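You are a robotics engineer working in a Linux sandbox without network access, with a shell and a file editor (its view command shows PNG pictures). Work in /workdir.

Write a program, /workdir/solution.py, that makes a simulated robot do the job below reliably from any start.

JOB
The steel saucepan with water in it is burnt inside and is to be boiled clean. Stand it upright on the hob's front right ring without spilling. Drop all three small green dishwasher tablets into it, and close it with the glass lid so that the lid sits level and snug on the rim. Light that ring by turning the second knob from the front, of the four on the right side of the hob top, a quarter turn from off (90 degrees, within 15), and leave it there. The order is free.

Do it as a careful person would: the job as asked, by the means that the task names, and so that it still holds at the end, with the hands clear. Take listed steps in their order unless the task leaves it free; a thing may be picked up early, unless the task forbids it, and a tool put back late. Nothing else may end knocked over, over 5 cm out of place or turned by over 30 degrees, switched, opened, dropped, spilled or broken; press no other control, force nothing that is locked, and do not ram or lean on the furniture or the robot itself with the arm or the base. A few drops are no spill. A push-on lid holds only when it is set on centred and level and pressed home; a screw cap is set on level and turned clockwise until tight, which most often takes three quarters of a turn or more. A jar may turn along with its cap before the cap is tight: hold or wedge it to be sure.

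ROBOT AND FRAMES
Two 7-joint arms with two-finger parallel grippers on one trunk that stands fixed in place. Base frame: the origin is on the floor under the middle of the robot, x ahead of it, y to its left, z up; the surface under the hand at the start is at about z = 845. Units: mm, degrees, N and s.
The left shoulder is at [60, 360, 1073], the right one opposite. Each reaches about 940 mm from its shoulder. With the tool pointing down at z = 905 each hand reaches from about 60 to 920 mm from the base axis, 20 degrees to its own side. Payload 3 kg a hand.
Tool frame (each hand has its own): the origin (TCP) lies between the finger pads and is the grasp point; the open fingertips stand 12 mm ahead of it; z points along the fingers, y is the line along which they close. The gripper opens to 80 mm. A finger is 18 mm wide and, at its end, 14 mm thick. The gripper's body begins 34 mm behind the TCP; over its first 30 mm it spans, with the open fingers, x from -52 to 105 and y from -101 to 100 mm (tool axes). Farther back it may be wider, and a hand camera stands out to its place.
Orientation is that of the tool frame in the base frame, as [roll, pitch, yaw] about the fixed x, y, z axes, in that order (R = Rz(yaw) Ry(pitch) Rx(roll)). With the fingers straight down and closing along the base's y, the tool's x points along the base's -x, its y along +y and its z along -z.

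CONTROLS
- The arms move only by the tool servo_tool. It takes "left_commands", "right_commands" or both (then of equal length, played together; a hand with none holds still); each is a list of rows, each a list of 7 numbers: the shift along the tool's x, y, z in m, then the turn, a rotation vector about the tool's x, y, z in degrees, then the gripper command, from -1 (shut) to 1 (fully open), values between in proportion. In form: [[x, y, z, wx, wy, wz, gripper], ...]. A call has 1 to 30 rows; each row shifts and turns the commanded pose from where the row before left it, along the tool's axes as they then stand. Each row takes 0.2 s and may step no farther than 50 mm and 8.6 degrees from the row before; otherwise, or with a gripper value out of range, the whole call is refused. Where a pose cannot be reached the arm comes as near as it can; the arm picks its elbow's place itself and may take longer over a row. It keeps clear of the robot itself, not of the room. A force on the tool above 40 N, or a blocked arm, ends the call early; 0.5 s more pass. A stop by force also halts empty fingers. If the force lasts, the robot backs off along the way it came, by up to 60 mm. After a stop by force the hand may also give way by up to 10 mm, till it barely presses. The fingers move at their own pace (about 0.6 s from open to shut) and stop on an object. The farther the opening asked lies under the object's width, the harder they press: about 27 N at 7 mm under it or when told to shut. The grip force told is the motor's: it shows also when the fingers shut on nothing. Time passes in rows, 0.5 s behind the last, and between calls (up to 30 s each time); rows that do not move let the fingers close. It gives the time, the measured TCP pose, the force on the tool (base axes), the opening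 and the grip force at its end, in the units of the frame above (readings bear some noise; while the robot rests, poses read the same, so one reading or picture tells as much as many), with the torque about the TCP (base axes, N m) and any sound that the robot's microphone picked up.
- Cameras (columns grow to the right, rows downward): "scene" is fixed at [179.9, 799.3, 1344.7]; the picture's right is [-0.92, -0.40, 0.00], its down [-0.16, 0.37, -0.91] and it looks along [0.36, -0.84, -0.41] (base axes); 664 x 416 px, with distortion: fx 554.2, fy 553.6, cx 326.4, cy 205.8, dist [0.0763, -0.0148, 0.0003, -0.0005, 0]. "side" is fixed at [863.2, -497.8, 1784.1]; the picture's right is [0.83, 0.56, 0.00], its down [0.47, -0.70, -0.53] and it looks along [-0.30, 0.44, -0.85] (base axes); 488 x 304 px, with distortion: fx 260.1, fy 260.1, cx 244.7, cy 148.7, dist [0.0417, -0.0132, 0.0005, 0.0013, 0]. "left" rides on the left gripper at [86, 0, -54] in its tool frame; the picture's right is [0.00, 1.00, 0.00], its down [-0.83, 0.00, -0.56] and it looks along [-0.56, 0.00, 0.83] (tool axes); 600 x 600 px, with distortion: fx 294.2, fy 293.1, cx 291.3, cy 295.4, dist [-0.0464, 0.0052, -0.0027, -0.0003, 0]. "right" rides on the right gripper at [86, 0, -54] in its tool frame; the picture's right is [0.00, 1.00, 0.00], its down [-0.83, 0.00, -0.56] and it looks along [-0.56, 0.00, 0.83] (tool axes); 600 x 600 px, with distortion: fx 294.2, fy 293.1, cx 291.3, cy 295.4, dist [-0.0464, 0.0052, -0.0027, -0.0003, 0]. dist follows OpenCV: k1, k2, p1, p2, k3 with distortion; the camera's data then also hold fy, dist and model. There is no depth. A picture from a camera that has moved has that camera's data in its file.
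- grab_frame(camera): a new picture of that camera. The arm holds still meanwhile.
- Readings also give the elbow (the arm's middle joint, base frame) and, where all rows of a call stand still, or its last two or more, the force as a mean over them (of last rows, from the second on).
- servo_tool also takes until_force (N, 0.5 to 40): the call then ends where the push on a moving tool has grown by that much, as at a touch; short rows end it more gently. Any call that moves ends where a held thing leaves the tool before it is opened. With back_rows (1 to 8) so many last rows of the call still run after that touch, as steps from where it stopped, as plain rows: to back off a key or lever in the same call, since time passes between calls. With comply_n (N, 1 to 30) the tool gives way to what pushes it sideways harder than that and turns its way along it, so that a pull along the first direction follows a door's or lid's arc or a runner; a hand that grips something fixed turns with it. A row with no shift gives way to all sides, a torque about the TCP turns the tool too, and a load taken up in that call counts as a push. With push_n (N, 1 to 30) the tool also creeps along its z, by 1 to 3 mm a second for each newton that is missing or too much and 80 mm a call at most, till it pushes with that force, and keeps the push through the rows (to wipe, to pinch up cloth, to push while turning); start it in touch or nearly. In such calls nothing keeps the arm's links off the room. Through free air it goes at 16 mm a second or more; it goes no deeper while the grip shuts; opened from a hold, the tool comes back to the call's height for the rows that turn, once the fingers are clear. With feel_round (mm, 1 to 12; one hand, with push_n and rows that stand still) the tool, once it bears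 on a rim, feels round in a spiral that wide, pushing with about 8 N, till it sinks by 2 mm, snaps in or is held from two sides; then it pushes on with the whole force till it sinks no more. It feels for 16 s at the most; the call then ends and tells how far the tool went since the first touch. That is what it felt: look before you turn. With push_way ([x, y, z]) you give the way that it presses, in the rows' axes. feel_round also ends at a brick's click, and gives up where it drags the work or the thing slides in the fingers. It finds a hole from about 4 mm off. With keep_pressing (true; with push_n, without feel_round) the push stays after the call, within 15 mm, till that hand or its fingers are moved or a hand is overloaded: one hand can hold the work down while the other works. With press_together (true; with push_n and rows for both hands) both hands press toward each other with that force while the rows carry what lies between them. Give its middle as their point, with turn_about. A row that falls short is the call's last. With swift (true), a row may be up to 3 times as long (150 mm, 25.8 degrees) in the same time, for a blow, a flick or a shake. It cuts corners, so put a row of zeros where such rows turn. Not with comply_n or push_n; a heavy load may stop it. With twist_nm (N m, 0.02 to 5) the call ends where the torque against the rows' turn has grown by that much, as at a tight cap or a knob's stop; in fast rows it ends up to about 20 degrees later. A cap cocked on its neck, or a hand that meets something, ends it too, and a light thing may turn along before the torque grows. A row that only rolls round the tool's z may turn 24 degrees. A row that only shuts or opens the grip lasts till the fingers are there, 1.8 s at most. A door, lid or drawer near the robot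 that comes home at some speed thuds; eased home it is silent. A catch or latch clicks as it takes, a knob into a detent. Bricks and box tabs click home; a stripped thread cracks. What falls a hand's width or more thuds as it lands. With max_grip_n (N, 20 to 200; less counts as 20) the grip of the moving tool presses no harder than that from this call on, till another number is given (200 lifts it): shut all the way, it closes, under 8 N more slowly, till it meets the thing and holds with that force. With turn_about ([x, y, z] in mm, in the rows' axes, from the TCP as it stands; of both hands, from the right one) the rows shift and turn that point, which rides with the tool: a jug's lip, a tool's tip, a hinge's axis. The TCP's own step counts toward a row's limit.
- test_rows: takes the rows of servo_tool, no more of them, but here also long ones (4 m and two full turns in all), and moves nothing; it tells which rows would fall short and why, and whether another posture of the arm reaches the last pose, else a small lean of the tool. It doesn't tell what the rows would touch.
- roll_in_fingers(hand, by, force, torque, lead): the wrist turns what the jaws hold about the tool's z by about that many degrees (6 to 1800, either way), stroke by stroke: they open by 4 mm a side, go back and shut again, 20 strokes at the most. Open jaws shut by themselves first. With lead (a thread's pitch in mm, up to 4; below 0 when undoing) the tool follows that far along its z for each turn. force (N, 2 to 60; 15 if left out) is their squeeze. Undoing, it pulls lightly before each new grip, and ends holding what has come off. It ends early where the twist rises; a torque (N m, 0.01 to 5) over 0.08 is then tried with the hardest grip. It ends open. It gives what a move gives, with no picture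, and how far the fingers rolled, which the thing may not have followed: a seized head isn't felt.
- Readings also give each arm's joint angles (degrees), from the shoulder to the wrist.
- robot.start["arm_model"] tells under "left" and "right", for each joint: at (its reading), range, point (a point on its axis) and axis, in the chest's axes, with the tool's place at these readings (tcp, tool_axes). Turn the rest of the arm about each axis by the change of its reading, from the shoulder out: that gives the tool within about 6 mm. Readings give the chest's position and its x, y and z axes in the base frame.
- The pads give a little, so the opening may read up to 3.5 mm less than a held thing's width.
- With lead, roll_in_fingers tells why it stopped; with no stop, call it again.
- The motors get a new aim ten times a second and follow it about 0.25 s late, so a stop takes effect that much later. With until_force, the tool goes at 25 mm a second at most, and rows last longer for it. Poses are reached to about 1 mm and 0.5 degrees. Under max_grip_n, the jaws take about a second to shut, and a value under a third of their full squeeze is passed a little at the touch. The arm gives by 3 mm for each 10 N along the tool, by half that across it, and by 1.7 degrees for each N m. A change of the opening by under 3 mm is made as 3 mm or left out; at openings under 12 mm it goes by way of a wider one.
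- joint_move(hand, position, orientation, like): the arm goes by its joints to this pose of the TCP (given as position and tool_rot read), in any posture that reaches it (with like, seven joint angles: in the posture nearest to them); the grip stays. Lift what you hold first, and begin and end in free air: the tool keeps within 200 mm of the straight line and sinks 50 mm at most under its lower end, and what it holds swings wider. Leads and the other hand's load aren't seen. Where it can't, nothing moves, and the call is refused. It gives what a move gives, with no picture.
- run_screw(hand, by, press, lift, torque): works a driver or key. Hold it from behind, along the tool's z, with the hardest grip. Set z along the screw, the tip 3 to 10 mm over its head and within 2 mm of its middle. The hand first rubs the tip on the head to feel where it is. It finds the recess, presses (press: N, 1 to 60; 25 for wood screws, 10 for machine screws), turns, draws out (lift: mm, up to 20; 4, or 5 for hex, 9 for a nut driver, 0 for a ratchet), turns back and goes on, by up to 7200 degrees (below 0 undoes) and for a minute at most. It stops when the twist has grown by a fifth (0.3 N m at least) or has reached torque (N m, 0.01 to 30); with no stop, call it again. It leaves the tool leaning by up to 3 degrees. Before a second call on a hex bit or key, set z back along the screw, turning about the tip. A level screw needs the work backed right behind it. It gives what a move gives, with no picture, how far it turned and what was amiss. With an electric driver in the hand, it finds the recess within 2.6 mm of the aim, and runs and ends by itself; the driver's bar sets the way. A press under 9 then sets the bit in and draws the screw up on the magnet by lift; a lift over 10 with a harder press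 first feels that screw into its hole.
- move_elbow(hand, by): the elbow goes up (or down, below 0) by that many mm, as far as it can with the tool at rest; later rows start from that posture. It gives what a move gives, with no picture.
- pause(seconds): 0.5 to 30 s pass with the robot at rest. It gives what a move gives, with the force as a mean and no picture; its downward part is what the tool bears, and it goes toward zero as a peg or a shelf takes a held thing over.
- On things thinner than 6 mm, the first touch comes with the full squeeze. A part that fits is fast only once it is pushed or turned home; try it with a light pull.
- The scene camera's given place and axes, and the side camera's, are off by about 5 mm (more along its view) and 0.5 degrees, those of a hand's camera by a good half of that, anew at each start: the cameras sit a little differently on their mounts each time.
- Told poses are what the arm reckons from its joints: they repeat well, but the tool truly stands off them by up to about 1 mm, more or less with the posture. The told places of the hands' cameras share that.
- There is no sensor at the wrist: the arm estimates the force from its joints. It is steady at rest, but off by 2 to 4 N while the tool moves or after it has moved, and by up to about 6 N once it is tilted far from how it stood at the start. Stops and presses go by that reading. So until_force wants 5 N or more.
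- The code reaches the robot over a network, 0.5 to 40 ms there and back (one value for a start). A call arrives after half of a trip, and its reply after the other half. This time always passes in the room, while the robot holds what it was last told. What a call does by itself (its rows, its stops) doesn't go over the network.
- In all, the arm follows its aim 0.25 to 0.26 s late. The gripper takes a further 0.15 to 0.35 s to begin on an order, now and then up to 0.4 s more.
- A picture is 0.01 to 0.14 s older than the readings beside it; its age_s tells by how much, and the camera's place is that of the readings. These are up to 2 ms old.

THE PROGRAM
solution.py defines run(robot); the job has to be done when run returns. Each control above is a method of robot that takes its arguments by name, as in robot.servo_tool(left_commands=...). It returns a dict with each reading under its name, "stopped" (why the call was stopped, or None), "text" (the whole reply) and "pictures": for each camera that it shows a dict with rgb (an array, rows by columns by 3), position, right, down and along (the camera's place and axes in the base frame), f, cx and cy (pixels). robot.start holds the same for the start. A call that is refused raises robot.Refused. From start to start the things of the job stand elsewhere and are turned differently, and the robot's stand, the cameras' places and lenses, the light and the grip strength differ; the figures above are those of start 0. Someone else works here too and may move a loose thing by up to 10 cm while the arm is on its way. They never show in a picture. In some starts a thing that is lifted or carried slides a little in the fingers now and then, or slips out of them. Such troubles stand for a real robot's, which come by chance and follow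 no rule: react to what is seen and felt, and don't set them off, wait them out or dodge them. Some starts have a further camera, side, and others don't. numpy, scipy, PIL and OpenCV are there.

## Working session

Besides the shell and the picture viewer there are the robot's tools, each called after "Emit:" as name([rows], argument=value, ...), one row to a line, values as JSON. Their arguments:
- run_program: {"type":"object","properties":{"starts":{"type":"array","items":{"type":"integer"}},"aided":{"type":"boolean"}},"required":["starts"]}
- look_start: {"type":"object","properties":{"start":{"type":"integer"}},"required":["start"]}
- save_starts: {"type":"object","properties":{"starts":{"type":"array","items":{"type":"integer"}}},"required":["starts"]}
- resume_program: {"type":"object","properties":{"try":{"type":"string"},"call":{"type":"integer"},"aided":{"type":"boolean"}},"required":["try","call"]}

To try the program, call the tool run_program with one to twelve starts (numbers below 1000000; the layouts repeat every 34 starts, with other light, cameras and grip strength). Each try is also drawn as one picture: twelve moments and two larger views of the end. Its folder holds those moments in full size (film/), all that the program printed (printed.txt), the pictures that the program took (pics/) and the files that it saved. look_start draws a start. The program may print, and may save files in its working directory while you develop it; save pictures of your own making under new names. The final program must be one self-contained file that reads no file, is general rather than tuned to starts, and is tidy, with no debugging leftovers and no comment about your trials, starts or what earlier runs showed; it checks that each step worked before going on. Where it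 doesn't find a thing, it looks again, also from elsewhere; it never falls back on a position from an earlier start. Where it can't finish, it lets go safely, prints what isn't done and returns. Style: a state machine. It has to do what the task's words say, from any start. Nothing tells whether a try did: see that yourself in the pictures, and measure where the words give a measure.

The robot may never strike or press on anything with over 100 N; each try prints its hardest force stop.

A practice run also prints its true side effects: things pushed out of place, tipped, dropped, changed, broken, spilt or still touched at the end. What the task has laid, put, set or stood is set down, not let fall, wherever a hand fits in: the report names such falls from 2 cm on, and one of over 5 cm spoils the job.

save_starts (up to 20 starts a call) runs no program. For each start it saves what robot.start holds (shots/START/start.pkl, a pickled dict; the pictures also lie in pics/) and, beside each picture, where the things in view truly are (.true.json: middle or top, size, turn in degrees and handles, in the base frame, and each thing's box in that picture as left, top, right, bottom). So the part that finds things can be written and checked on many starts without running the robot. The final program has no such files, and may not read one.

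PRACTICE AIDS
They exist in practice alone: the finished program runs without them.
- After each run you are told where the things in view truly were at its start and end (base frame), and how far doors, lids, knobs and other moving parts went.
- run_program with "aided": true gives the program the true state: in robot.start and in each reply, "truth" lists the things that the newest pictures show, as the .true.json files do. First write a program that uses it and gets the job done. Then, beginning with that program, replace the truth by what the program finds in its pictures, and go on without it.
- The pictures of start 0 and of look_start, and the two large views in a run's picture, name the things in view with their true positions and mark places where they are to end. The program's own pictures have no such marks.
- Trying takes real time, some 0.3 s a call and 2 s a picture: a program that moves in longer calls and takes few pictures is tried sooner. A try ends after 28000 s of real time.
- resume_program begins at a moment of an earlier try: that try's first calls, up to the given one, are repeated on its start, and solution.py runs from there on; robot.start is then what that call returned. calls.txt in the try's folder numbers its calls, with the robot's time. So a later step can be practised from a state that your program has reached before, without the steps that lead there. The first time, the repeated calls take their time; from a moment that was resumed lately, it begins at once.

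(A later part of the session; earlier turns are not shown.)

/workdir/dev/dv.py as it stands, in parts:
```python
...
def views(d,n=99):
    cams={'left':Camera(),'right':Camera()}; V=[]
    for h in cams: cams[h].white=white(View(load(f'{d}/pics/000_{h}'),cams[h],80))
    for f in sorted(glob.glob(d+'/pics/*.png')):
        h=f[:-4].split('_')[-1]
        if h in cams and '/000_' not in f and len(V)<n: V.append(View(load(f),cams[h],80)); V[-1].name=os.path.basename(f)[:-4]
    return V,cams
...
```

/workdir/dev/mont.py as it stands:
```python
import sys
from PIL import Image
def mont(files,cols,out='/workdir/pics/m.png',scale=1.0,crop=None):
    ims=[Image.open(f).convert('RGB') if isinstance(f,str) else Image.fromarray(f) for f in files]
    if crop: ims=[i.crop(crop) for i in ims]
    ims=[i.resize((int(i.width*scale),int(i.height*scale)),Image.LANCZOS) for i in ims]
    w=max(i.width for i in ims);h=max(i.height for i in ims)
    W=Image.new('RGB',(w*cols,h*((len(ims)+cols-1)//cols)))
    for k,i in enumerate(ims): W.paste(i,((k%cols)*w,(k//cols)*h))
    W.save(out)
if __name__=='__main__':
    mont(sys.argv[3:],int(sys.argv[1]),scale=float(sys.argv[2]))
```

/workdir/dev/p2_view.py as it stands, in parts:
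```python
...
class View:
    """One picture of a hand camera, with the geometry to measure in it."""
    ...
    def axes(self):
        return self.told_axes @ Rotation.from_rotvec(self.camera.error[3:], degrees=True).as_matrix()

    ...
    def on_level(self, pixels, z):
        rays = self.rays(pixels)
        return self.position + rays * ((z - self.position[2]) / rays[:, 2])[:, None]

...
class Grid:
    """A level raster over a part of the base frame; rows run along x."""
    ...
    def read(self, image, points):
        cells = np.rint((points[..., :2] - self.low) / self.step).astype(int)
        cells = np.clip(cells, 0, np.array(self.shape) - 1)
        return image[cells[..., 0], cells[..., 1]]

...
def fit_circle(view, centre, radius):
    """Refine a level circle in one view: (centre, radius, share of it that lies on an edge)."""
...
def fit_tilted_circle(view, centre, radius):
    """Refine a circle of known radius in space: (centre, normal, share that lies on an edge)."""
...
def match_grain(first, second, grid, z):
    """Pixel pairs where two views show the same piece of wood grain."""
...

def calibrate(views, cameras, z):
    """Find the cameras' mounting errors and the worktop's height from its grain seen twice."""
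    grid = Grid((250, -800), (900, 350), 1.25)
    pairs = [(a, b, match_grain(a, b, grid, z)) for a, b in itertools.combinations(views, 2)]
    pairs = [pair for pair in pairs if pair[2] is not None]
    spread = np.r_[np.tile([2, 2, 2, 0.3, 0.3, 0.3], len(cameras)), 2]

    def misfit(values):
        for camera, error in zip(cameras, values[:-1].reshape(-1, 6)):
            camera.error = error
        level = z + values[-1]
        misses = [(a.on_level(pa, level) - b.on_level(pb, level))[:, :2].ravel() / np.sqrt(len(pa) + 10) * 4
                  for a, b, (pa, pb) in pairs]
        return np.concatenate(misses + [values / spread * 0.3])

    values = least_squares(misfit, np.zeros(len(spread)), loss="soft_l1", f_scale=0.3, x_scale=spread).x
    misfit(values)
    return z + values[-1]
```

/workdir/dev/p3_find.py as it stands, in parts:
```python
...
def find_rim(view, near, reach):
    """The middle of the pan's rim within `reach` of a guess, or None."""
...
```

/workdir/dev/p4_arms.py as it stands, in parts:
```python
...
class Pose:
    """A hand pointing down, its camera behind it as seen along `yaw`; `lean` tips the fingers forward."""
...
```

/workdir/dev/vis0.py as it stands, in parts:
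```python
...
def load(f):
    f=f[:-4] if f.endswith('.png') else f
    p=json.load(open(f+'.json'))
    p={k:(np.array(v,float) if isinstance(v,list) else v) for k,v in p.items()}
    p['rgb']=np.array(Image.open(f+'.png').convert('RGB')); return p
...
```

Emit:
resume_program(try="010_start0", call=98, aided=true)

```text
start 0: the program ran to its end; ended at 314 s after 26 calls; force stops 0; side effects: saucepan lid is still touched; picture: runs/011_start0/film.png
truly, at the start (base frame, mm): saucepan middle [566.0, -298.0, 894.0], turned -162.0 degrees; front right ring top [643.0, 297.0, 893.0], turned -90.0 degrees; dishwasher tablet middle [526.0, 8.0, 852.0], turned 148.0 degrees; dishwasher tablet middle [484.0, 164.0, 852.0], turned -61.0 degrees; dishwasher tablet middle [478.0, -75.0, 852.0], turned -178.0 degrees; saucepan lid middle [700.0, -21.0, 894.0], turned -90.0 degrees; front right hob knob middle [724.0, 124.0, 864.0], turned to 0.0 degrees (shut 0.0, open 160.0); hood visor middle [823.0, 369.0, 1523.0], slid to 0.0 (shut 0.0, open 140.0); medium burner cap middle [643.0, 297.0, 878.0], turned -90.0 degrees; front left hob knob middle [643.0, 124.0, 864.0], turned to 0.0 degrees (shut 0.0, open 160.0); steel trivet middle [701.0, -21.0, 855.0], turned -90.0 degrees; pan support middle [762.0, 298.0, 871.0], turned -90.0 degrees
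truly, at the end (base frame, mm): saucepan middle [561.0, 253.0, 942.0], turned -147.0 degrees; front right ring top [643.0, 297.0, 893.0], turned -90.0 degrees; dishwasher tablet middle [669.0, 287.0, 905.0], turned 151.0 degrees; dishwasher tablet middle [609.0, 288.0, 905.0], turned -64.0 degrees; dishwasher tablet middle [617.0, 352.0, 905.0], turned 175.0 degrees; saucepan lid middle [639.0, 300.0, 1033.0], turned -82.0 degrees; front right hob knob middle [724.0, 124.0, 864.0], turned to 89.1 degrees (shut 0.0, open 160.0); medium burner cap middle [643.0, 297.0, 878.0], turned -90.0 degrees; pan support middle [762.0, 298.0, 871.0], turned -90.0 degrees; front left hob knob middle [643.0, 124.0, 864.0], turned to 0.0 degrees (shut 0.0, open 160.0); large burner cap middle [641.0, 527.0, 878.0], turned -90.0 degrees; small burner cap middle [884.0, 301.0, 878.0], turned -90.0 degrees; back left hob knob middle [804.0, 124.0, 864.0], turned to 0.0 degrees (shut 0.0, open 160.0); pan support middle [762.0, 525.0, 871.0], turned -90.0 degrees; back right hob knob middle [884.0, 124.0, 864.0], turned to 0.0 degrees (shut 0.0, open 160.0); medium burner cap middle [881.0, 533.0, 878.0], turned -90.0 degrees
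truly, parts that move: front right hob knob turns from 0 (shut) to 160 (open) degrees: 0 at the start, 0 to 89.2 on the way, 89.1 at the end; hood visor slides from 0 (shut) to 140 (open) mm: 0 at the start, 0 to 0 on the way, 0 at the end; front left hob knob turns from 0 (shut) to 160 (open) degrees: 0 at the start, 0 to 0 on the way, 0 at the end; back left hob knob turns from 0 (shut) to 160 (open) degrees: 0 at the start, 0 to 0 on the way, 0 at the end; oven temperature dial turns from 0 (shut) to 260 (open) degrees: 0 at the start, 0 to 0 on the way, 0 at the end; back right hob knob turns from 0 (shut) to 160 (open) degrees: 0 at the start, 0 to 0 on the way, 0 at the end; oven timer dial turns from 0 (shut) to 270 (open) degrees: 0 at the start, 0 to 0 on the way, 0 at the end; oven mode dial turns from 0 (shut) to 200 (open) degrees: 0 at the start, 0 to 0 on the way, 0 at the end
    [([589.0, 229.0, 942.0], -126.0, 0, [893.0, 991.0]), ([640.0, 296.0, 1052.0], -90.0, 0, [1023.0, 1081.0])]
down 215.0 [639.9, 296.8, 1036.8] [0.6, 0.2, -1.4] [0.01, 0.04, 0.02] stopped in row 6 (left hand): the force on the tool changed 
feel 232.1 [645.2, 298.0, 1033.2] [-1.3, 3.5, 4.7] [-0.17, -0.06, -0.22] 
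['the left tool went since the first touch: [5.4, 1.4, -1.7]']
    [([588.0, 238.0, 942.0], -133.0, 0, [893.0, 991.0]), ([645.0, 298.0, 1009.0], -89.0, 0, [979.0, 1038.0])]
down 235.3 [640.1, 299.6, 1038.3] [1.2, -0.8, -2.8] [-0.02, -0.04, -0.11] stopped in row 5 (left hand): the force on the tool changed 
feel 252.5 [637.5, 299.7, 1033.2] [-0.1, -5.5, 7.6] [0.06, -0.49, -0.11] 
['the left tool went since the first touch: [-3.7, 0.4, -3.6]']
    [([576.0, 243.0, 942.0], -138.0, 0, [893.0, 991.0]), ([637.0, 300.0, 1009.0], -88.0, 0, [979.0, 1038.0])]
down 255.6 [639.7, 294.3, 1038.0] [1.1, 0.0, -2.5] [-0.07, 0.12, 0.12] stopped in row 6 (left hand): the force on the tool changed 
feel 272.7 [638.9, 301.7, 1034.4] [-2.8, -2.4, 1.7] [0.07, -0.19, 0.08] 
['the left tool went since the first touch: [-1.4, 7.9, -2.2]']
    [([573.0, 250.0, 942.0], -141.0, 0, [893.0, 991.0]), ([639.0, 301.0, 1010.0], -87.0, 1, [979.0, 1041.0])]
down 275.9 [644.7, 296.7, 1039.8] [0.5, 0.7, -1.2] [0.0, 0.06, 0.08] stopped in row 5 (left hand): the force on the tool changed 
feel 293.0 [646.1, 291.2, 1036.3] [0.6, 1.3, 6.1] [-0.3, 0.08, -0.03] 
['the left tool went since the first touch: [1.4, -5.7, -2.9]']
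    [([573.0, 247.0, 942.0], -143.0, 0, [893.0, 991.0]), ([648.0, 289.0, 1012.0], -85.0, 6, [970.0, 1054.0])]
down 296.1 [635.5, 298.5, 1037.5] [1.0, 0.0, -1.7] [-0.17, 0.06, 0.14] stopped in row 6 (left hand): the force on the tool changed 
feel 313.2 [629.7, 298.5, 1032.1] [2.4, -5.4, 7.2] [-0.13, 0.29, 0.11] 
['the left tool went since the first touch: [-5.9, -0.4, -4.9]']
    [([561.0, 253.0, 942.0], -147.0, 0, [893.0, 991.0]), ([630.0, 298.0, 1009.0], -82.0, 0, [979.0, 1038.0])]
```

```bash
cd /workdir/dev && python3 - <<'E'
s=open('p2_view.py').read()
a=s.index("def calibrate")
s=s[:a]+'''def calibrate(views, cameras, z):
    """Find the cameras' mounting errors from the grain of the worktop, at height z, seen twice."""
    grid = Grid((250, -800), (900, 350), 1.25)
    pairs = [(a, b, match_grain(a, b, grid, z)) for a, b in itertools.combinations(views, 2)]
    pairs = [pair for pair in pairs if pair[2] is not None]
    mounting = np.tile([2, 2, 3, 0.25, 0.25, 0.25], len(cameras))
    spread = np.r_[mounting, np.tile([0.4, 0.4, 0.4], len(views))]

    def misfit(values):
        for camera, error in zip(cameras, values[:len(mounting)].reshape(-1, 6)):
            camera.error = error
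        arm_error = dict(zip(views, values[len(mounting):].reshape(-1, 3)))
        misses = [(a.on_level(pa, z - arm_error[a][2]) + arm_error[a] - b.on_level(pb, z - arm_error[b][2]) - arm_error[b])
                  / np.sqrt(len(pa) + 10) * 12 for a, b, (pa, pb) in pairs]
        softened = [np.arcsinh(2 * miss[:, :2].ravel()) / 2 for miss in misses]
        return np.concatenate(softened + [values / spread])

    misfit(least_squares(misfit, np.zeros(len(spread)), x_scale=spread, max_nfev=25).x)


'''
open('p2_view.py','w').write(s)
E
cat > t.py <<'E'
from dv import *
np.set_printoptions(precision=2)
import re
for d in ('010_start9','010_start21','010_start0'):
    vs,cams=views('/workdir/runs/'+d,6); t=time.time(); calibrate(vs,list(cams.values()),845.); print(d,[c.error for c in cams.values()],time.time()-t)
    if d!='010_start0':
        vs2,cams2=views('/workdir/runs/'+d,13); calibrate(vs2[7:],list(cams2.values()),845.); print('   again',[c.error for c in cams2.values()])
cam=cams['left']
log=open('/workdir/runs/010_start0/log.txt').read().split('\n')
def V(n,gap): return View(load(f'/workdir/runs/010_start0/pics/{n:03d}_left.png'),cam,gap)
print(sorted(os.listdir('/workdir/runs/010_start0/pics'))[-70::2])
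v=V(92,80); r=find_rim(v,np.array([640,296,986.]),50); print('rim',r,fit_circle(v,r,PAN_R),fit_tilted_circle(v,r,PAN_R))
v=V(94,80); print('lid',fit_circle(v,np.array([701,-21,873.]),LID_R),fit_tilted_circle(v,np.array([701,-21,873.]),LID_R))
for n in (99,113,127,141):
    v=V(n,0); tcp=v.told_position-Pose(0,-75).axes@[86,0,-54]
    c,nn,s=fit_tilted_circle(v,tcp-[0,0,46],LID_R); print(n,tcp,'rel',c-tcp,np.degrees(nn[:2]),s)
    v=V(n+7,80); c,nn,s=fit_tilted_circle(v,r+[0,0,4],LID_R); print('    after',c-r,np.degrees(nn[:2]),s)
E
python3 t.py
```

```text
010_start9 [array([ 2.78, -0.96,  2.21, -0.19, -0.05, -0.  ]), array([-2.17, -2.26,  0.7 , -0.09,  0.07,  0.28])] 13.865991353988647
   again [array([ 3.35, -0.7 ,  2.65, -0.14, -0.11,  0.05]), array([-2.79, -2.26,  0.6 , -0.1 ,  0.11,  0.23])]
010_start21 [array([-0.14,  0.08,  0.65, -0.17, -0.06,  0.07]), array([-1.69, -0.21, -5.85, -0.15,  0.19,  0.12])] 10.320637464523315
   again [array([ 0.35,  0.18,  1.16, -0.19, -0.1 ,  0.1 ]), array([-1.58, -0.31, -5.15, -0.2 ,  0.18,  0.16])]
010_start0 [array([ 2.27, -0.26, -3.67, -0.06, -0.06,  0.1 ]), array([ 2.27, -0.65,  6.72, -0.01,  0.23,  0.01])] 8.224473237991333
['116_left.json', '122_left.json', '130_left.json', '132_left.json', '138_left.json', '145_left.json', '147_left.json', '153_left.json', '160_left.json', '162_left.json', '168_left.json', '175_left.json', '178_left.json', '183_left.json', '190_left.json', '193_left.json', '198_left.json', '205_left.json', '208_left.json', '213_left.json', '220_left.json', '223_left.json', '228_left.json', '235_left.json', '237_left.json', '240_right.json', '242_right.json', '244_right.json', '247_right.json', '250_left.json', '256_left.json', '263_left.json', '265_left.json', '271_left.json', '278_left.json']Traceback (most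 recent call last):
  File "/workdir/dev/t.py", line 12, in <module>
    v=V(92,80); r=find_rim(v,np.array([640,296,986.]),50); print('rim',r,fit_circle(v,r,PAN_R),fit_tilted_circle(v,r,PAN_R))
  File "/workdir/dev/t.py", line 10, in V
    def V(n,gap): return View(load(f'/workdir/runs/010_start0/pics/{n:03d}_left.png'),cam,gap)
                              ~~~~^^^^^^^^^^^^^^^^^^^^^^^^^^^^^^^^^^^^^^^^^^^^^^^^^^^
  File "/workdir/dev/vis0.py", line 5, in load
    p=json.load(open(f+'.json'))
                ~~~~^^^^^^^^^^^
FileNotFoundError: [Errno 2] No such file or directory: '/workdir/runs/010_start0/pics/092_left.json'
```

```bash
cd /workdir && ls dev runs | head -80 && wc -l dev/p*.py && cat dev/build.sh dev/dbg.py && cat dev/p1_head.py dev/p2_view.py
```

```text
dev:
build.sh
cal008.pkl
dbg.py
dv.py
e1.py
e2.py
e3.py
e4.py
e5.py
e6.py
e7.py
mont.py
p1_head.py
p2_view.py
p3_find.py
p4_arms.py
p5_plan.py
p6_job.py
sv12.pkl
sv14.pkl
sv19.pkl
sv2.pkl
sv25.pkl
sv9.pkl
t.py
t2.py
vis0.py
xlib.py

runs:
003_start0
004_start0
005_start0
006_start0
007_start0
008_start12
008_start14
008_start19
008_start2
008_start25
008_start9
009_start3
010_start0
010_start21
010_start9
011_start0
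   60 dev/p1_head.py
  239 dev/p2_view.py
  177 dev/p3_find.py
  195 dev/p4_arms.py
  189 dev/p5_plan.py
  336 dev/p6_job.py
 1196 total
#!/bin/bash
cd /workdir/dev
cat p[1-9]_*.py > /workdir/solution.py
[ "$1" = dbg ] && cat dbg.py >> /workdir/solution.py
python3 -m py_compile /workdir/solution.py && wc -l /workdir/solution.py


# ===== development shim
np.set_printoptions(precision=1, suppress=True, linewidth=200)
def _log(*a):
    with open('log.txt','a') as f: print(*a,file=f)
def _wrap_fn(name):
    f=globals()[name]
    def g(*a,**k):
        r=f(*a,**k); 
        if name=='plan_tablet_grasp' and r: _log('    ',name,r.hand.side,r.pose,r.width,r.opening)
        elif name=='fit_tilted_circle': _log('    ',name,np.round(r[0],2).tolist(),np.degrees(r[1][:2]).round(2).tolist(),round(r[2],2))
        elif name=='find_rim' and r is not None: _log('    ',name,r,np.round(fit_circle(a[0],r,PAN_R)[1:],2).tolist())
        elif name=='plan_slide': _log('    ',name,len(r),r[-1])
        else: _log('    ',name,r)
        return r
    globals()[name]=g
for _n in 'calibrate find_hob find_pan find_lid find_rim read_knob count_in_pan plan_tablet_grasp plan_slide fit_tilted_circle'.split(): _wrap_fn(_n)
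def _wrap_state(name):
    f=getattr(Job,name)
    def g(self,*a):
        _log('==',name,self.arms.reading['time'])
        try: r=f(self,*a)
        except Trouble as t: _log('   TROUBLE',t); raise
        if name=='survey': _log('    ',self.scene.tablets,[h.camera.error for h in self.arms.hands])
        if name=='look_at_pan': _log('    ',self.scene.pan)
        return r
    g.__name__=name; setattr(Job,name,g)
for _n in [n for n in vars(Job) if callable(getattr(Job,n)) and n not in ('__init__','run','choose')]: _wrap_state(_n)
class _R:
    def __init__(s,r): s.r=r; s.start=r.start; s.Refused=r.Refused; s.n=0
    def __getattr__(s,name):
        def call(**k):
            o=getattr(s.r,name)(**k); s.n+=1
            hs=[h for h in ('left','right') if h+'_commands' in k or k.get('hand')==h]
            if name=='grab_frame': _log(f'  {s.n} pic',k['camera'])
            for h in hs:
                if h+'_position' in o: _log(f'  {s.n} {h[0]} n{len(k.get(h+"_commands",[]))} t{o["time"]}',o[h+'_position'],o[h+'_tool_rot'],'F',o[h+'_contact_force'],'gap',o[h+'_finger_gap'],'ez',round(o[h+'_elbow'][2]),o['stopped'] or '',*[l for l in o['text'].split('\n') if 'sound' in l or 'hear' in l or 'feel' in l])
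            return o
        return call
def run(robot):
    Job(_R(robot)).run()
"""Boil the saucepan clean: tablets in, ring lit, pan on the ring, lid on.

All places come from the two hand cameras. Lengths are mm, angles degrees, and
heights in the constants are above the worktop.
"""
import itertools
from collections import Counter
from dataclasses import dataclass, replace

import cv2
import numpy as np
from scipy import ndimage
from scipy.optimize import least_squares
from scipy.signal import fftconvolve
from scipy.spatial.transform import Rotation

WORKTOP = 845.0                     # nominal height; the survey measures it

PAN_R, PAN_WALL_R, PAN_H = 88.7, 81.5, 93.0
HANDLE_END, HANDLE_H = 265.0, 85.0
TABLET_W, TABLET_L, TABLET_H = 26.0, 36.0, 14.0
LID_R, LID_KNOB_R = 89.5, 20.0
LID_GRIP = 44.0                     # the lid knob's middle above the edge of the lid's steel band
LID_REST = 28.0                     # that edge while the lid lies on its trivet
BURNER_R, BURNER_H, SUPPORT_H = 36.0, 35.0, 48.0
KNOB_R, KNOB_BASE_H, KNOB_TOP_H, KNOB_PITCH = 19.5, 20.0, 33.0, 80.5

UP = np.array([0.0, 0.0, 1.0])


class Trouble(Exception):
    """A step did not go as it should."""


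def unit(angle):
    """Horizontal unit vector(s) at this angle from the base's x."""
    a = np.radians(angle)
    return np.stack([np.cos(a), np.sin(a), np.zeros_like(a)], -1)


def bearing(vector):
    return np.degrees(np.arctan2(vector[..., 1], vector[..., 0]))


def wrap(angle, period=360.0):
    return (angle + period / 2) % period - period / 2


def spin(vector, angle):
    return Rotation.from_euler("z", angle, degrees=True).apply(vector)


def at_height(point, z):
    return np.array([point[0], point[1], z], float)


def gap_xy(a, b):
    return np.hypot(a[..., 0] - b[..., 0], a[..., 1] - b[..., 1])


# ---------------------------------------------------------------- pictures

class Camera:
    """What is learnt about a hand camera: its mounting error and its colour cast."""

    def __init__(self):
        self.error = np.zeros(6)    # shift (mm) and turn (degrees) in its own axes
        self.white = np.ones(3, np.float32)


class View:
    """One picture of a hand camera, with the geometry to measure in it."""

    def __init__(self, picture, camera, finger_gap):
        self.camera = camera
        self.raw = np.asarray(picture["rgb"], np.float32) + 4
        self.told_position = np.asarray(picture["position"], float)
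        self.told_axes = np.array([picture[k] for k in ("right", "down", "along")], float).T
        self.focal = np.array([picture["f"], picture.get("fy", picture["f"])])
        self.centre = np.array([picture["cx"], picture["cy"]])
        self.dist = np.asarray(picture.get("dist", np.zeros(5)), float)
        rows, cols = np.indices(self.raw.shape[:2])
        x, y = (cols - self.centre[0]) / self.focal[0], (rows - self.centre[1]) / self.focal[1]
        between_fingers = (abs(x) < finger_gap / 200 - 0.06) & (y < 0.68)
        self.clear = ((y < 0.25) | between_fingers).astype(np.float32)

    @property
    def rgb(self):
        return self.raw / self.camera.white

    @property
    def position(self):
        return self.told_position + self.told_axes @ self.camera.error[:3]

    @property
    def axes(self):
        return self.told_axes @ Rotation.from_rotvec(self.camera.error[3:], degrees=True).as_matrix()

    def project(self, points):
        local = (np.asarray(points, float) - self.position) @ self.axes
        depth = np.maximum(local[..., 2], 1e-3)
        x, y = np.clip(local[..., 0] / depth, -2, 2), np.clip(local[..., 1] / depth, -2, 2)
        k1, k2, p1, p2, k3 = self.dist
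        r = x * x + y * y
        s = 1 + r * (k1 + r * (k2 + r * k3))
        bent = np.stack([x * s + 2 * p1 * x * y + p2 * (r + 2 * x * x),
                         y * s + p1 * (r + 2 * y * y) + 2 * p2 * x * y], -1)
        return self.centre + self.focal * bent

    def rays(self, pixels):
        bent = (np.asarray(pixels, float).reshape(-1, 1, 2) - self.centre) / self.focal
        flat = cv2.undistortPoints(bent, np.eye(3), self.dist).reshape(-1, 2)
        return np.c_[flat, np.ones(len(flat))] @ self.axes.T

    def on_level(self, pixels, z):
        rays = self.rays(pixels)
        return self.position + rays * ((z - self.position[2]) / rays[:, 2])[:, None]

    def sample(self, points):
        """Colours at a 2-D array of points, and where the picture shows them."""
        pixels = self.project(points).astype(np.float32)
        colours = cv2.remap(self.rgb, pixels, None, cv2.INTER_LINEAR, borderMode=cv2.BORDER_REPLICATE)
        return colours, cv2.remap(self.clear, pixels, None, cv2.INTER_LINEAR) > 0.99


class Grid:
    """A level raster over a part of the base frame; rows run along x."""

    def __init__(self, low, high, step):
        self.low, self.step = np.array(low[:2], float), step
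        axes = [np.arange(low[k], high[k], step) for k in (0, 1)]
        self.xy = np.stack(np.meshgrid(*axes, indexing="ij"), -1)
        self.shape = self.xy.shape[:2]

    @classmethod
    def around(cls, point, reach, step):
        return cls(np.asarray(point[:2]) - reach, np.asarray(point[:2]) + reach, step)

    def points(self, z):
        return np.dstack([self.xy, np.full(self.shape, z)])

    def read(self, image, points):
        cells = np.rint((points[..., :2] - self.low) / self.step).astype(int)
        cells = np.clip(cells, 0, np.array(self.shape) - 1)
        return image[cells[..., 0], cells[..., 1]]

    def best(self, score, z):
        cell = np.unravel_index(np.argmax(score), self.shape)
        return at_height(self.xy[cell], z), score[cell]

    def peaks(self, score, z, count):
        cells = np.argwhere((score == ndimage.maximum_filter(score, 3)) & (score > 0))
        return [at_height(self.xy[tuple(cell)], z) for cell in cells[np.argsort(-score[tuple(cells.T)])[:count]]]


def woodiness(rgb):
    """1 on the orange worktop, 0 on grey, green and black things."""
    red, green, blue = np.moveaxis(np.log(rgb + 4), -1, 0)
    return np.clip((red - blue - 0.3) / 0.35, 0, 1) * np.clip((red - green - 0.05) / 0.12, 0, 1)


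def greenness(rgb):
    red, green, blue = np.moveaxis(np.log(rgb), -1, 0)
    return np.minimum(green - red + 0.04, (green - blue) * 0.6)


def edge_directions(rgb, seen):
    """Edges as complex numbers: twice their normal's angle, 1 long where they are distinct."""
    tone = cv2.GaussianBlur(np.log(rgb + 10), (0, 0), 0.8)
    gx, gy = np.gradient(tone, axis=(0, 1))
    field = ((gx + 1j * gy) ** 2).sum(-1) / ((gx ** 2 + gy ** 2).sum(-1) + 0.012)
    return field * ndimage.binary_erosion(seen, iterations=2)


def ring_kernel(inner, outer, step):
    """Mean over an annulus, and the doubled radial direction in it."""
    n = int(outer / step) + 2
    offsets = (np.arange(-n, n + 1)[:, None] + 1j * np.arange(-n, n + 1)) * step
    weight = np.clip(np.minimum(abs(offsets) - inner, outer - abs(offsets)) / step + 0.5, 0, 1)
    return weight / weight.sum(), np.exp(2j * np.angle(offsets))


def ring_mean(image, grid, inner, outer):
    return fftconvolve(image, ring_kernel(inner, outer, grid.step)[0], "same")


def circle_score(view, grid, z, radius):
    """For each cell: the share of a circle round it that runs along edges."""
    weight, radial = ring_kernel(radius - grid.step, radius + grid.step, grid.step)
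    return fftconvolve(edge_directions(*view.sample(grid.points(z))), weight * radial.conj(), "same").real


def darkness(view, grid, z):
    rgb, seen = view.sample(grid.points(z))
    tone = rgb.mean(-1) / np.median(view.rgb.mean(-1))
    return np.clip((0.6 - tone) / 0.25, 0, 1) * seen


def edge_points(view, centre, radius, reach, normal=UP):
    """Pixels of the sharpest edge within `reach` of a circle, and their share of all looked for."""
    first = np.cross([0, 1, 0], normal)
    first /= np.linalg.norm(first)
    turn = np.linspace(0, 2 * np.pi, 120, endpoint=False)[:, None]
    spokes = np.cos(turn) * first + np.sin(turn) * np.cross(normal, first)
    radii = radius + np.arange(-reach - 1, reach + 1.01, 0.2)
    rgb, seen = view.sample(centre + spokes[:, None] * radii[:, None])
    tone = ndimage.gaussian_filter(np.log(rgb + 10), (0.6, 2, 0), order=(0, 1, 0), mode=("wrap", "nearest", "nearest"))
    slope = np.linalg.norm(tone, axis=-1) / 0.2
    peak = slope.argmax(1)
    good = seen.all(1) & (peak > 2) & (peak < len(radii) - 3) & (slope.max(1) > 0.05)
    return view.project(centre + spokes[good] * radii[peak[good], None]), good.mean()


def fit_circle(view, centre, radius):
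    """Refine a level circle in one view: (centre, radius, share of it that lies on an edge)."""
    centre = np.array(centre, float)
    for reach in (2.5, 1.5, 1.0):
        pixels, share = edge_points(view, centre, radius, reach)
        if share < 0.25:
            return centre, radius, 0.0
        points = view.on_level(pixels, centre[2])
        fit = least_squares(lambda q: gap_xy(points, q) - q[2], [*centre[:2], radius], loss="cauchy", f_scale=0.4)
        centre[:2], radius = fit.x[:2], fit.x[2]
    return centre, radius, share * np.mean(abs(fit.fun) < 0.9)


def fit_tilted_circle(view, centre, radius):
    """Refine a circle of known radius in space: (centre, normal, share that lies on an edge)."""
    def normal(q):
        return np.r_[q[3:], 1] / np.linalg.norm(np.r_[q[3:], 1])

    def misfit(q, rays):
        depth = (q[:3] - view.position) @ normal(q) / (rays @ normal(q))
        return np.r_[np.linalg.norm(view.position + rays * depth[:, None] - q[:3], axis=1) - radius, q[3:] * 3]

    pose = np.r_[centre, 0, 0]
    for reach in (4, 3, 2, 1.5, 1):
        pixels, share = edge_points(view, pose[:3], radius, reach, normal(pose))
        if share < 0.25:
            return pose[:3], normal(pose), 0.0
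        fit = least_squares(misfit, pose, args=(view.rays(pixels),), loss="cauchy", f_scale=0.4,
                            x_scale=[1, 1, 1, 0.01, 0.01])
        pose = fit.x
    return pose[:3], normal(pose), share * np.mean(abs(fit.fun) < 0.9)


def match_grain(first, second, grid, z):
    """Pixel pairs where two views show the same piece of wood grain."""
    half, play = 16, 8
    plans, wood = [], True
    for view in (first, second):
        rgb, seen = view.sample(grid.points(z))
        tone = np.log(rgb[..., 1])
        plans.append(cv2.GaussianBlur(tone, (0, 0), 0.8) - cv2.GaussianBlur(tone, (0, 0), 3))
        wood = wood & seen & (woodiness(cv2.blur(rgb, (3, 3))) > 0.7)
    wood = ndimage.minimum_filter(wood, 2 * half + 6, mode="constant")
    here, there = [], []
    for row, col in np.argwhere(wood[::14, ::14]) * 14:
        top, left, size = row - half - play, col - half - play, 2 * (half + play) + 1
        window = plans[1][max(top, 0):top + size, max(left, 0):left + size]
        if window.shape != (size, size):
            continue
        patch = plans[0][row - half:row + half + 1, col - half:col + half + 1]
        match = cv2.matchTemplate(window, patch, cv2.TM_CCOEFF_NORMED)
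        i, j = np.unravel_index(match.argmax(), match.shape)
        if match[i, j] < 0.55 or not (0 < i < 2 * play and 0 < j < 2 * play):
            continue
        local = match[i - 1:i + 2, j - 1:j + 2]
        slope = np.array([local[2, 1] - local[0, 1], local[1, 2] - local[1, 0]]) / 2
        mixed = (local[2, 2] + local[0, 0] - local[0, 2] - local[2, 0]) / 4
        bend = np.array([[local[2, 1] + local[0, 1] - 2 * local[1, 1], mixed],
                         [mixed, local[1, 2] + local[1, 0] - 2 * local[1, 1]]])
        fine = -np.linalg.lstsq(bend, slope, rcond=None)[0]
        if abs(fine).max() < 1:
            here.append(at_height(grid.xy[row, col], z))
            there.append(at_height(grid.xy[row, col] + (fine + [i - play, j - play]) * grid.step, z))
    return (first.project(here), second.project(there)) if here else None


def calibrate(views, cameras, z):
    """Find the cameras' mounting errors from the grain of the worktop, at height z, seen twice."""
    grid = Grid((250, -800), (900, 350), 1.25)
    pairs = [(a, b, match_grain(a, b, grid, z)) for a, b in itertools.combinations(views, 2)]
    pairs = [pair for pair in pairs if pair[2] is not None]
    mounting = np.tile([2, 2, 3, 0.25, 0.25, 0.25], len(cameras))
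    spread = np.r_[mounting, np.tile([0.4, 0.4, 0.4], len(views))]

    def misfit(values):
        for camera, error in zip(cameras, values[:len(mounting)].reshape(-1, 6)):
            camera.error = error
        arm_error = dict(zip(views, values[len(mounting):].reshape(-1, 3)))
        misses = [(a.on_level(pa, z - arm_error[a][2]) + arm_error[a] - b.on_level(pb, z - arm_error[b][2]) - arm_error[b])
                  / np.sqrt(len(pa) + 10) * 12 for a, b, (pa, pb) in pairs]
        softened = [np.arcsinh(2 * miss[:, :2].ravel()) / 2 for miss in misses]
        return np.concatenate(softened + [values / spread])

    misfit(least_squares(misfit, np.zeros(len(spread)), x_scale=spread, max_nfev=25).x)
```

```bash
cd /workdir && cat dev/p3_find.py
```

```text
# ------------------------------------------------------------ finding things

@dataclass
class Pan:
    rim: np.ndarray                 # the middle of the rim
    yaw: float                      # the way the handle points

    def on_handle(self, distance):
        return self.rim + distance * unit(self.yaw) + (HANDLE_H - PAN_H) * UP

    def handle_gap(self, points):
        along = np.clip((points[..., :2] - self.rim[:2]) @ unit(self.yaw)[:2], 0, HANDLE_END)
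        return gap_xy(points, self.rim + along[..., None] * unit(self.yaw))

    def hides(self, view, points):
        """Which of these points lie behind the pan or its handle in the view."""
        def ray_at(z):
            share = (z - points[..., 2:]) / (view.position[2] - points[..., 2:])
            return points + share * (view.position - points)
        body = [gap_xy(ray_at(self.rim[2] - depth), self.rim) < PAN_R + 6 for depth in (0, 30, 60, PAN_H)]
        return np.any(body, axis=0) | (self.handle_gap(ray_at(self.rim[2] - 6)) < 20)


@dataclass(eq=False)
class Tablet:
    top: np.ndarray
    yaw: float                      # the way its long side runs


@dataclass
class Hob:
    ring: np.ndarray                # the front right ring, on top of the pan support
    knobs: np.ndarray               # the tops of the four knobs, from the front
    yaw: float                      # the way from its front to its back


def find_hob(views, z0):
    """The row of four knobs, and the burner beside the foremost of them."""
    grid = Grid((350, -150), (1050, 650), 1.5)
    round_things = np.max([circle_score(v, grid, z0 + KNOB_BASE_H, KNOB_R) for v in views], axis=0)
    round_things = ndimage.maximum_filter(round_things, 3)
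    best = 0.0
    for heading in np.arange(-8.0, 8.1, 1.0):
        steps = np.outer(np.arange(4) * KNOB_PITCH, unit(heading))
        row = np.sort([ndimage.shift(round_things, -step[:2] / grid.step, order=0) for step in steps], axis=0)
        first, score = grid.best(row[:2].mean(0) + 0.1 * row[2:].mean(0), z0 + KNOB_TOP_H)
        if score > best:
            best, knobs, yaw = score, first + steps, heading
    if best < 0.2:
        return None
    grid = Grid.around(knobs[0] + [0, 170, 0], 130, 1.5)
    burners = []
    for view in views:
        dark = darkness(view, grid, z0 + BURNER_H)
        disc = ring_mean(dark, grid, -1, BURNER_R - 3) - ring_mean(dark, grid, BURNER_R + 3, BURNER_R + 14)
        ring, score = grid.best(disc, z0 + SUPPORT_H)
        if score > 0.5:
            burners.append((score - gap_xy(ring, view.position) / 500, ring))
    return Hob(max(burners, key=lambda burner: burner[0])[1], knobs, yaw) if burners else None


def read_knob(view, top):
    """A hob knob seen from above: (middle of its top, the way its mark points), or None."""
    base = top + (KNOB_BASE_H - KNOB_TOP_H) * UP
    grid = Grid.around(top, 36, 0.5)
    centre, score = grid.best(circle_score(view, grid, base[2], KNOB_R) * (gap_xy(grid.xy, top) < 10), base[2])
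    centre, radius, share = fit_circle(view, centre, KNOB_R)
    if share < 0.3 or abs(radius - KNOB_R) > 2:
        return None
    centre[2] = top[2]
    rgb, _ = view.sample(grid.points(top[2]))
    tone = cv2.GaussianBlur(np.log(rgb.mean(-1)), (0, 0), 1)
    out = gap_xy(grid.xy, centre)
    gx, gy = np.gradient(tone)
    bar = np.degrees(np.angle(-((gx + 1j * gy) ** 2)[out < 13].sum())) / 2
    mark, depth = grid.best((ndimage.median_filter(tone, 15) - tone) * (out > 8) * (out < 16.5), top[2])
    aside = wrap(bearing(mark - centre) - bar, 180)
    if depth < 0.25 or abs(aside) > 25:
        return None
    return centre, bearing(mark - centre) - aside


def find_handle(view, rim, expected=None):
    """The way the handle points from this rim, and how plainly it shows."""
    yaws = np.arange(0, 360, 0.5) if expected is None else expected + np.arange(-30, 30, 0.5)
    along = np.linspace(112, 240, 33)
    half = np.interp(along, [112, 150, 240], [8.5, 9.5, 12.5])
    axis = rim + (HANDLE_H - PAN_H + 2) * UP + unit(yaws)[:, None] * along[:, None]

    def strip(offset):
        return view.sample(axis + unit(yaws + 90)[:, None] * offset[:, None])

    middle, seen = strip(0 * half)
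    sides = []
    for side in (1, -1):
        inner, (outer, seen_outer) = strip(side * (half - 2.5))[0], strip(side * (half + 3))
        step = np.linalg.norm(np.log(inner + 10) - np.log(outer + 10), axis=-1)
        sides.append((np.clip(step / 0.6, 0, 1) * (1 - woodiness(inner)) * (1 - woodiness(middle))
                      * (0.5 + 0.5 * woodiness(outer)) * seen * seen_outer).mean(1))
    score = ndimage.gaussian_filter1d(np.sqrt(sides[0] * sides[1]), 1, mode="wrap")
    return wrap(yaws[score.argmax()]), score.max()


def find_rim(view, near, reach):
    """The middle of the pan's rim within `reach` of a guess, or None."""
    grid = Grid.around(near, reach + PAN_R + 10, 1.5)
    hollow = 1 - ring_mean(woodiness(view.sample(grid.points(near[2]))[0]), grid, 45, 80)
    score = circle_score(view, grid, near[2], PAN_R) * hollow * (gap_xy(grid.xy, near) < reach)
    fits = [fit_circle(view, guess, PAN_R) for guess in grid.peaks(score, near[2], 8)]
    fits = [fit for fit in fits if abs(fit[1] - PAN_R) < 3 and fit[2] > 0.4]
    return max(fits, key=lambda fit: fit[2] - 0.05 * abs(fit[1] - PAN_R))[0] if fits else None


def find_pan(views, grid, z0):
    """The best of all steel rims of the pan's size with a long handle, standing at z0, or None."""
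    found = []
    for view in views:
        rgb, seen = view.sample(grid.points(z0 + PAN_H))
        hollow = ring_mean((1 - woodiness(rgb)) * seen, grid, 45, 80)
        rim, score = grid.best(circle_score(view, grid, z0 + PAN_H, PAN_R) * hollow, z0 + PAN_H)
        yaw, plain = max((find_handle(v, rim) for v in views), key=lambda handle: handle[1])
        found.append((score * plain, Pan(rim, yaw)))
    score, pan = max(found, key=lambda candidate: candidate[0])
    return pan if score > 0.08 else None


def find_lid(views, near, reach):
    """The middle of the lid's band: a steel circle with a black knob over its middle, or None."""
    grid = Grid.around(near, reach + LID_R + 10, 2.0)
    found = []
    for view in views:
        dark = darkness(view, grid, near[2] + LID_GRIP)
        knob = ring_mean(dark, grid, -1, LID_KNOB_R - 3) - 0.7 * ring_mean(dark, grid, LID_KNOB_R + 6, LID_KNOB_R + 20)
        band = ndimage.maximum_filter(circle_score(view, grid, near[2], LID_R), 3)
        found.append(grid.best(np.maximum(knob, 0) * band * (gap_xy(grid.xy, near) < reach), near[2]))
    band, score = max(found, key=lambda candidate: candidate[1])
    return band if score > 0.12 else None


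def wood_cells(view, grid, z):
    """Cells about as red and as bright as most of the wood in the picture."""
    def tones(rgb):
        return np.log(rgb[..., 0] / rgb[..., 1]), np.log(rgb[..., 1])
    picture = cv2.GaussianBlur(view.rgb, (0, 0), 1.2)
    usual = np.median(tones(picture[woodiness(picture) > 0.7]), axis=1)
    rgb, seen = view.sample(grid.points(z))
    red, light = tones(cv2.GaussianBlur(rgb, (0, 0), 0.5))
    return seen & (red > usual[0] - 0.18) & (light > usual[1] - 1.15)


def green_cells(view, grid, z):
    rgb, seen = view.sample(grid.points(z))
    rgb = cv2.GaussianBlur(rgb, (0, 0), 1 / grid.step)
    green = (greenness(rgb) > 0.06) & (rgb[..., 1] > 0.5 * np.median(view.rgb[..., 1]))
    return ndimage.binary_opening(green & seen, iterations=round(3 / grid.step))


def count_in_pan(view, pan):
    """How many tablets' worth of green lies on the bottom of the pan."""
    grid = Grid.around(pan.rim, PAN_WALL_R, 1.0)
    green = green_cells(view, grid, pan.rim[2] - PAN_H + TABLET_H + 4)
    return round(np.sum(green & (gap_xy(grid.xy, pan.rim) < PAN_WALL_R - 4)) / (TABLET_W * TABLET_L))


def find_tablets(view, grid, z):
    """Green blocks of a tablet's size whose tops lie at about this height."""
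    labels, count = ndimage.label(green_cells(view, grid, z))
    tablets = []
    for label in range(1, count + 1):
        points = grid.xy[labels == label].astype(np.float32)
        middle, (a, b), angle = cv2.minAreaRect(points)
        a, b = a + grid.step, b + grid.step
        if 16 < min(a, b) < 40 and 24 < max(a, b) < 50 and len(points) * grid.step ** 2 > 0.7 * a * b:
            tablets.append(Tablet(at_height(middle, z), angle if a > b else angle + 90))
    return tablets
```

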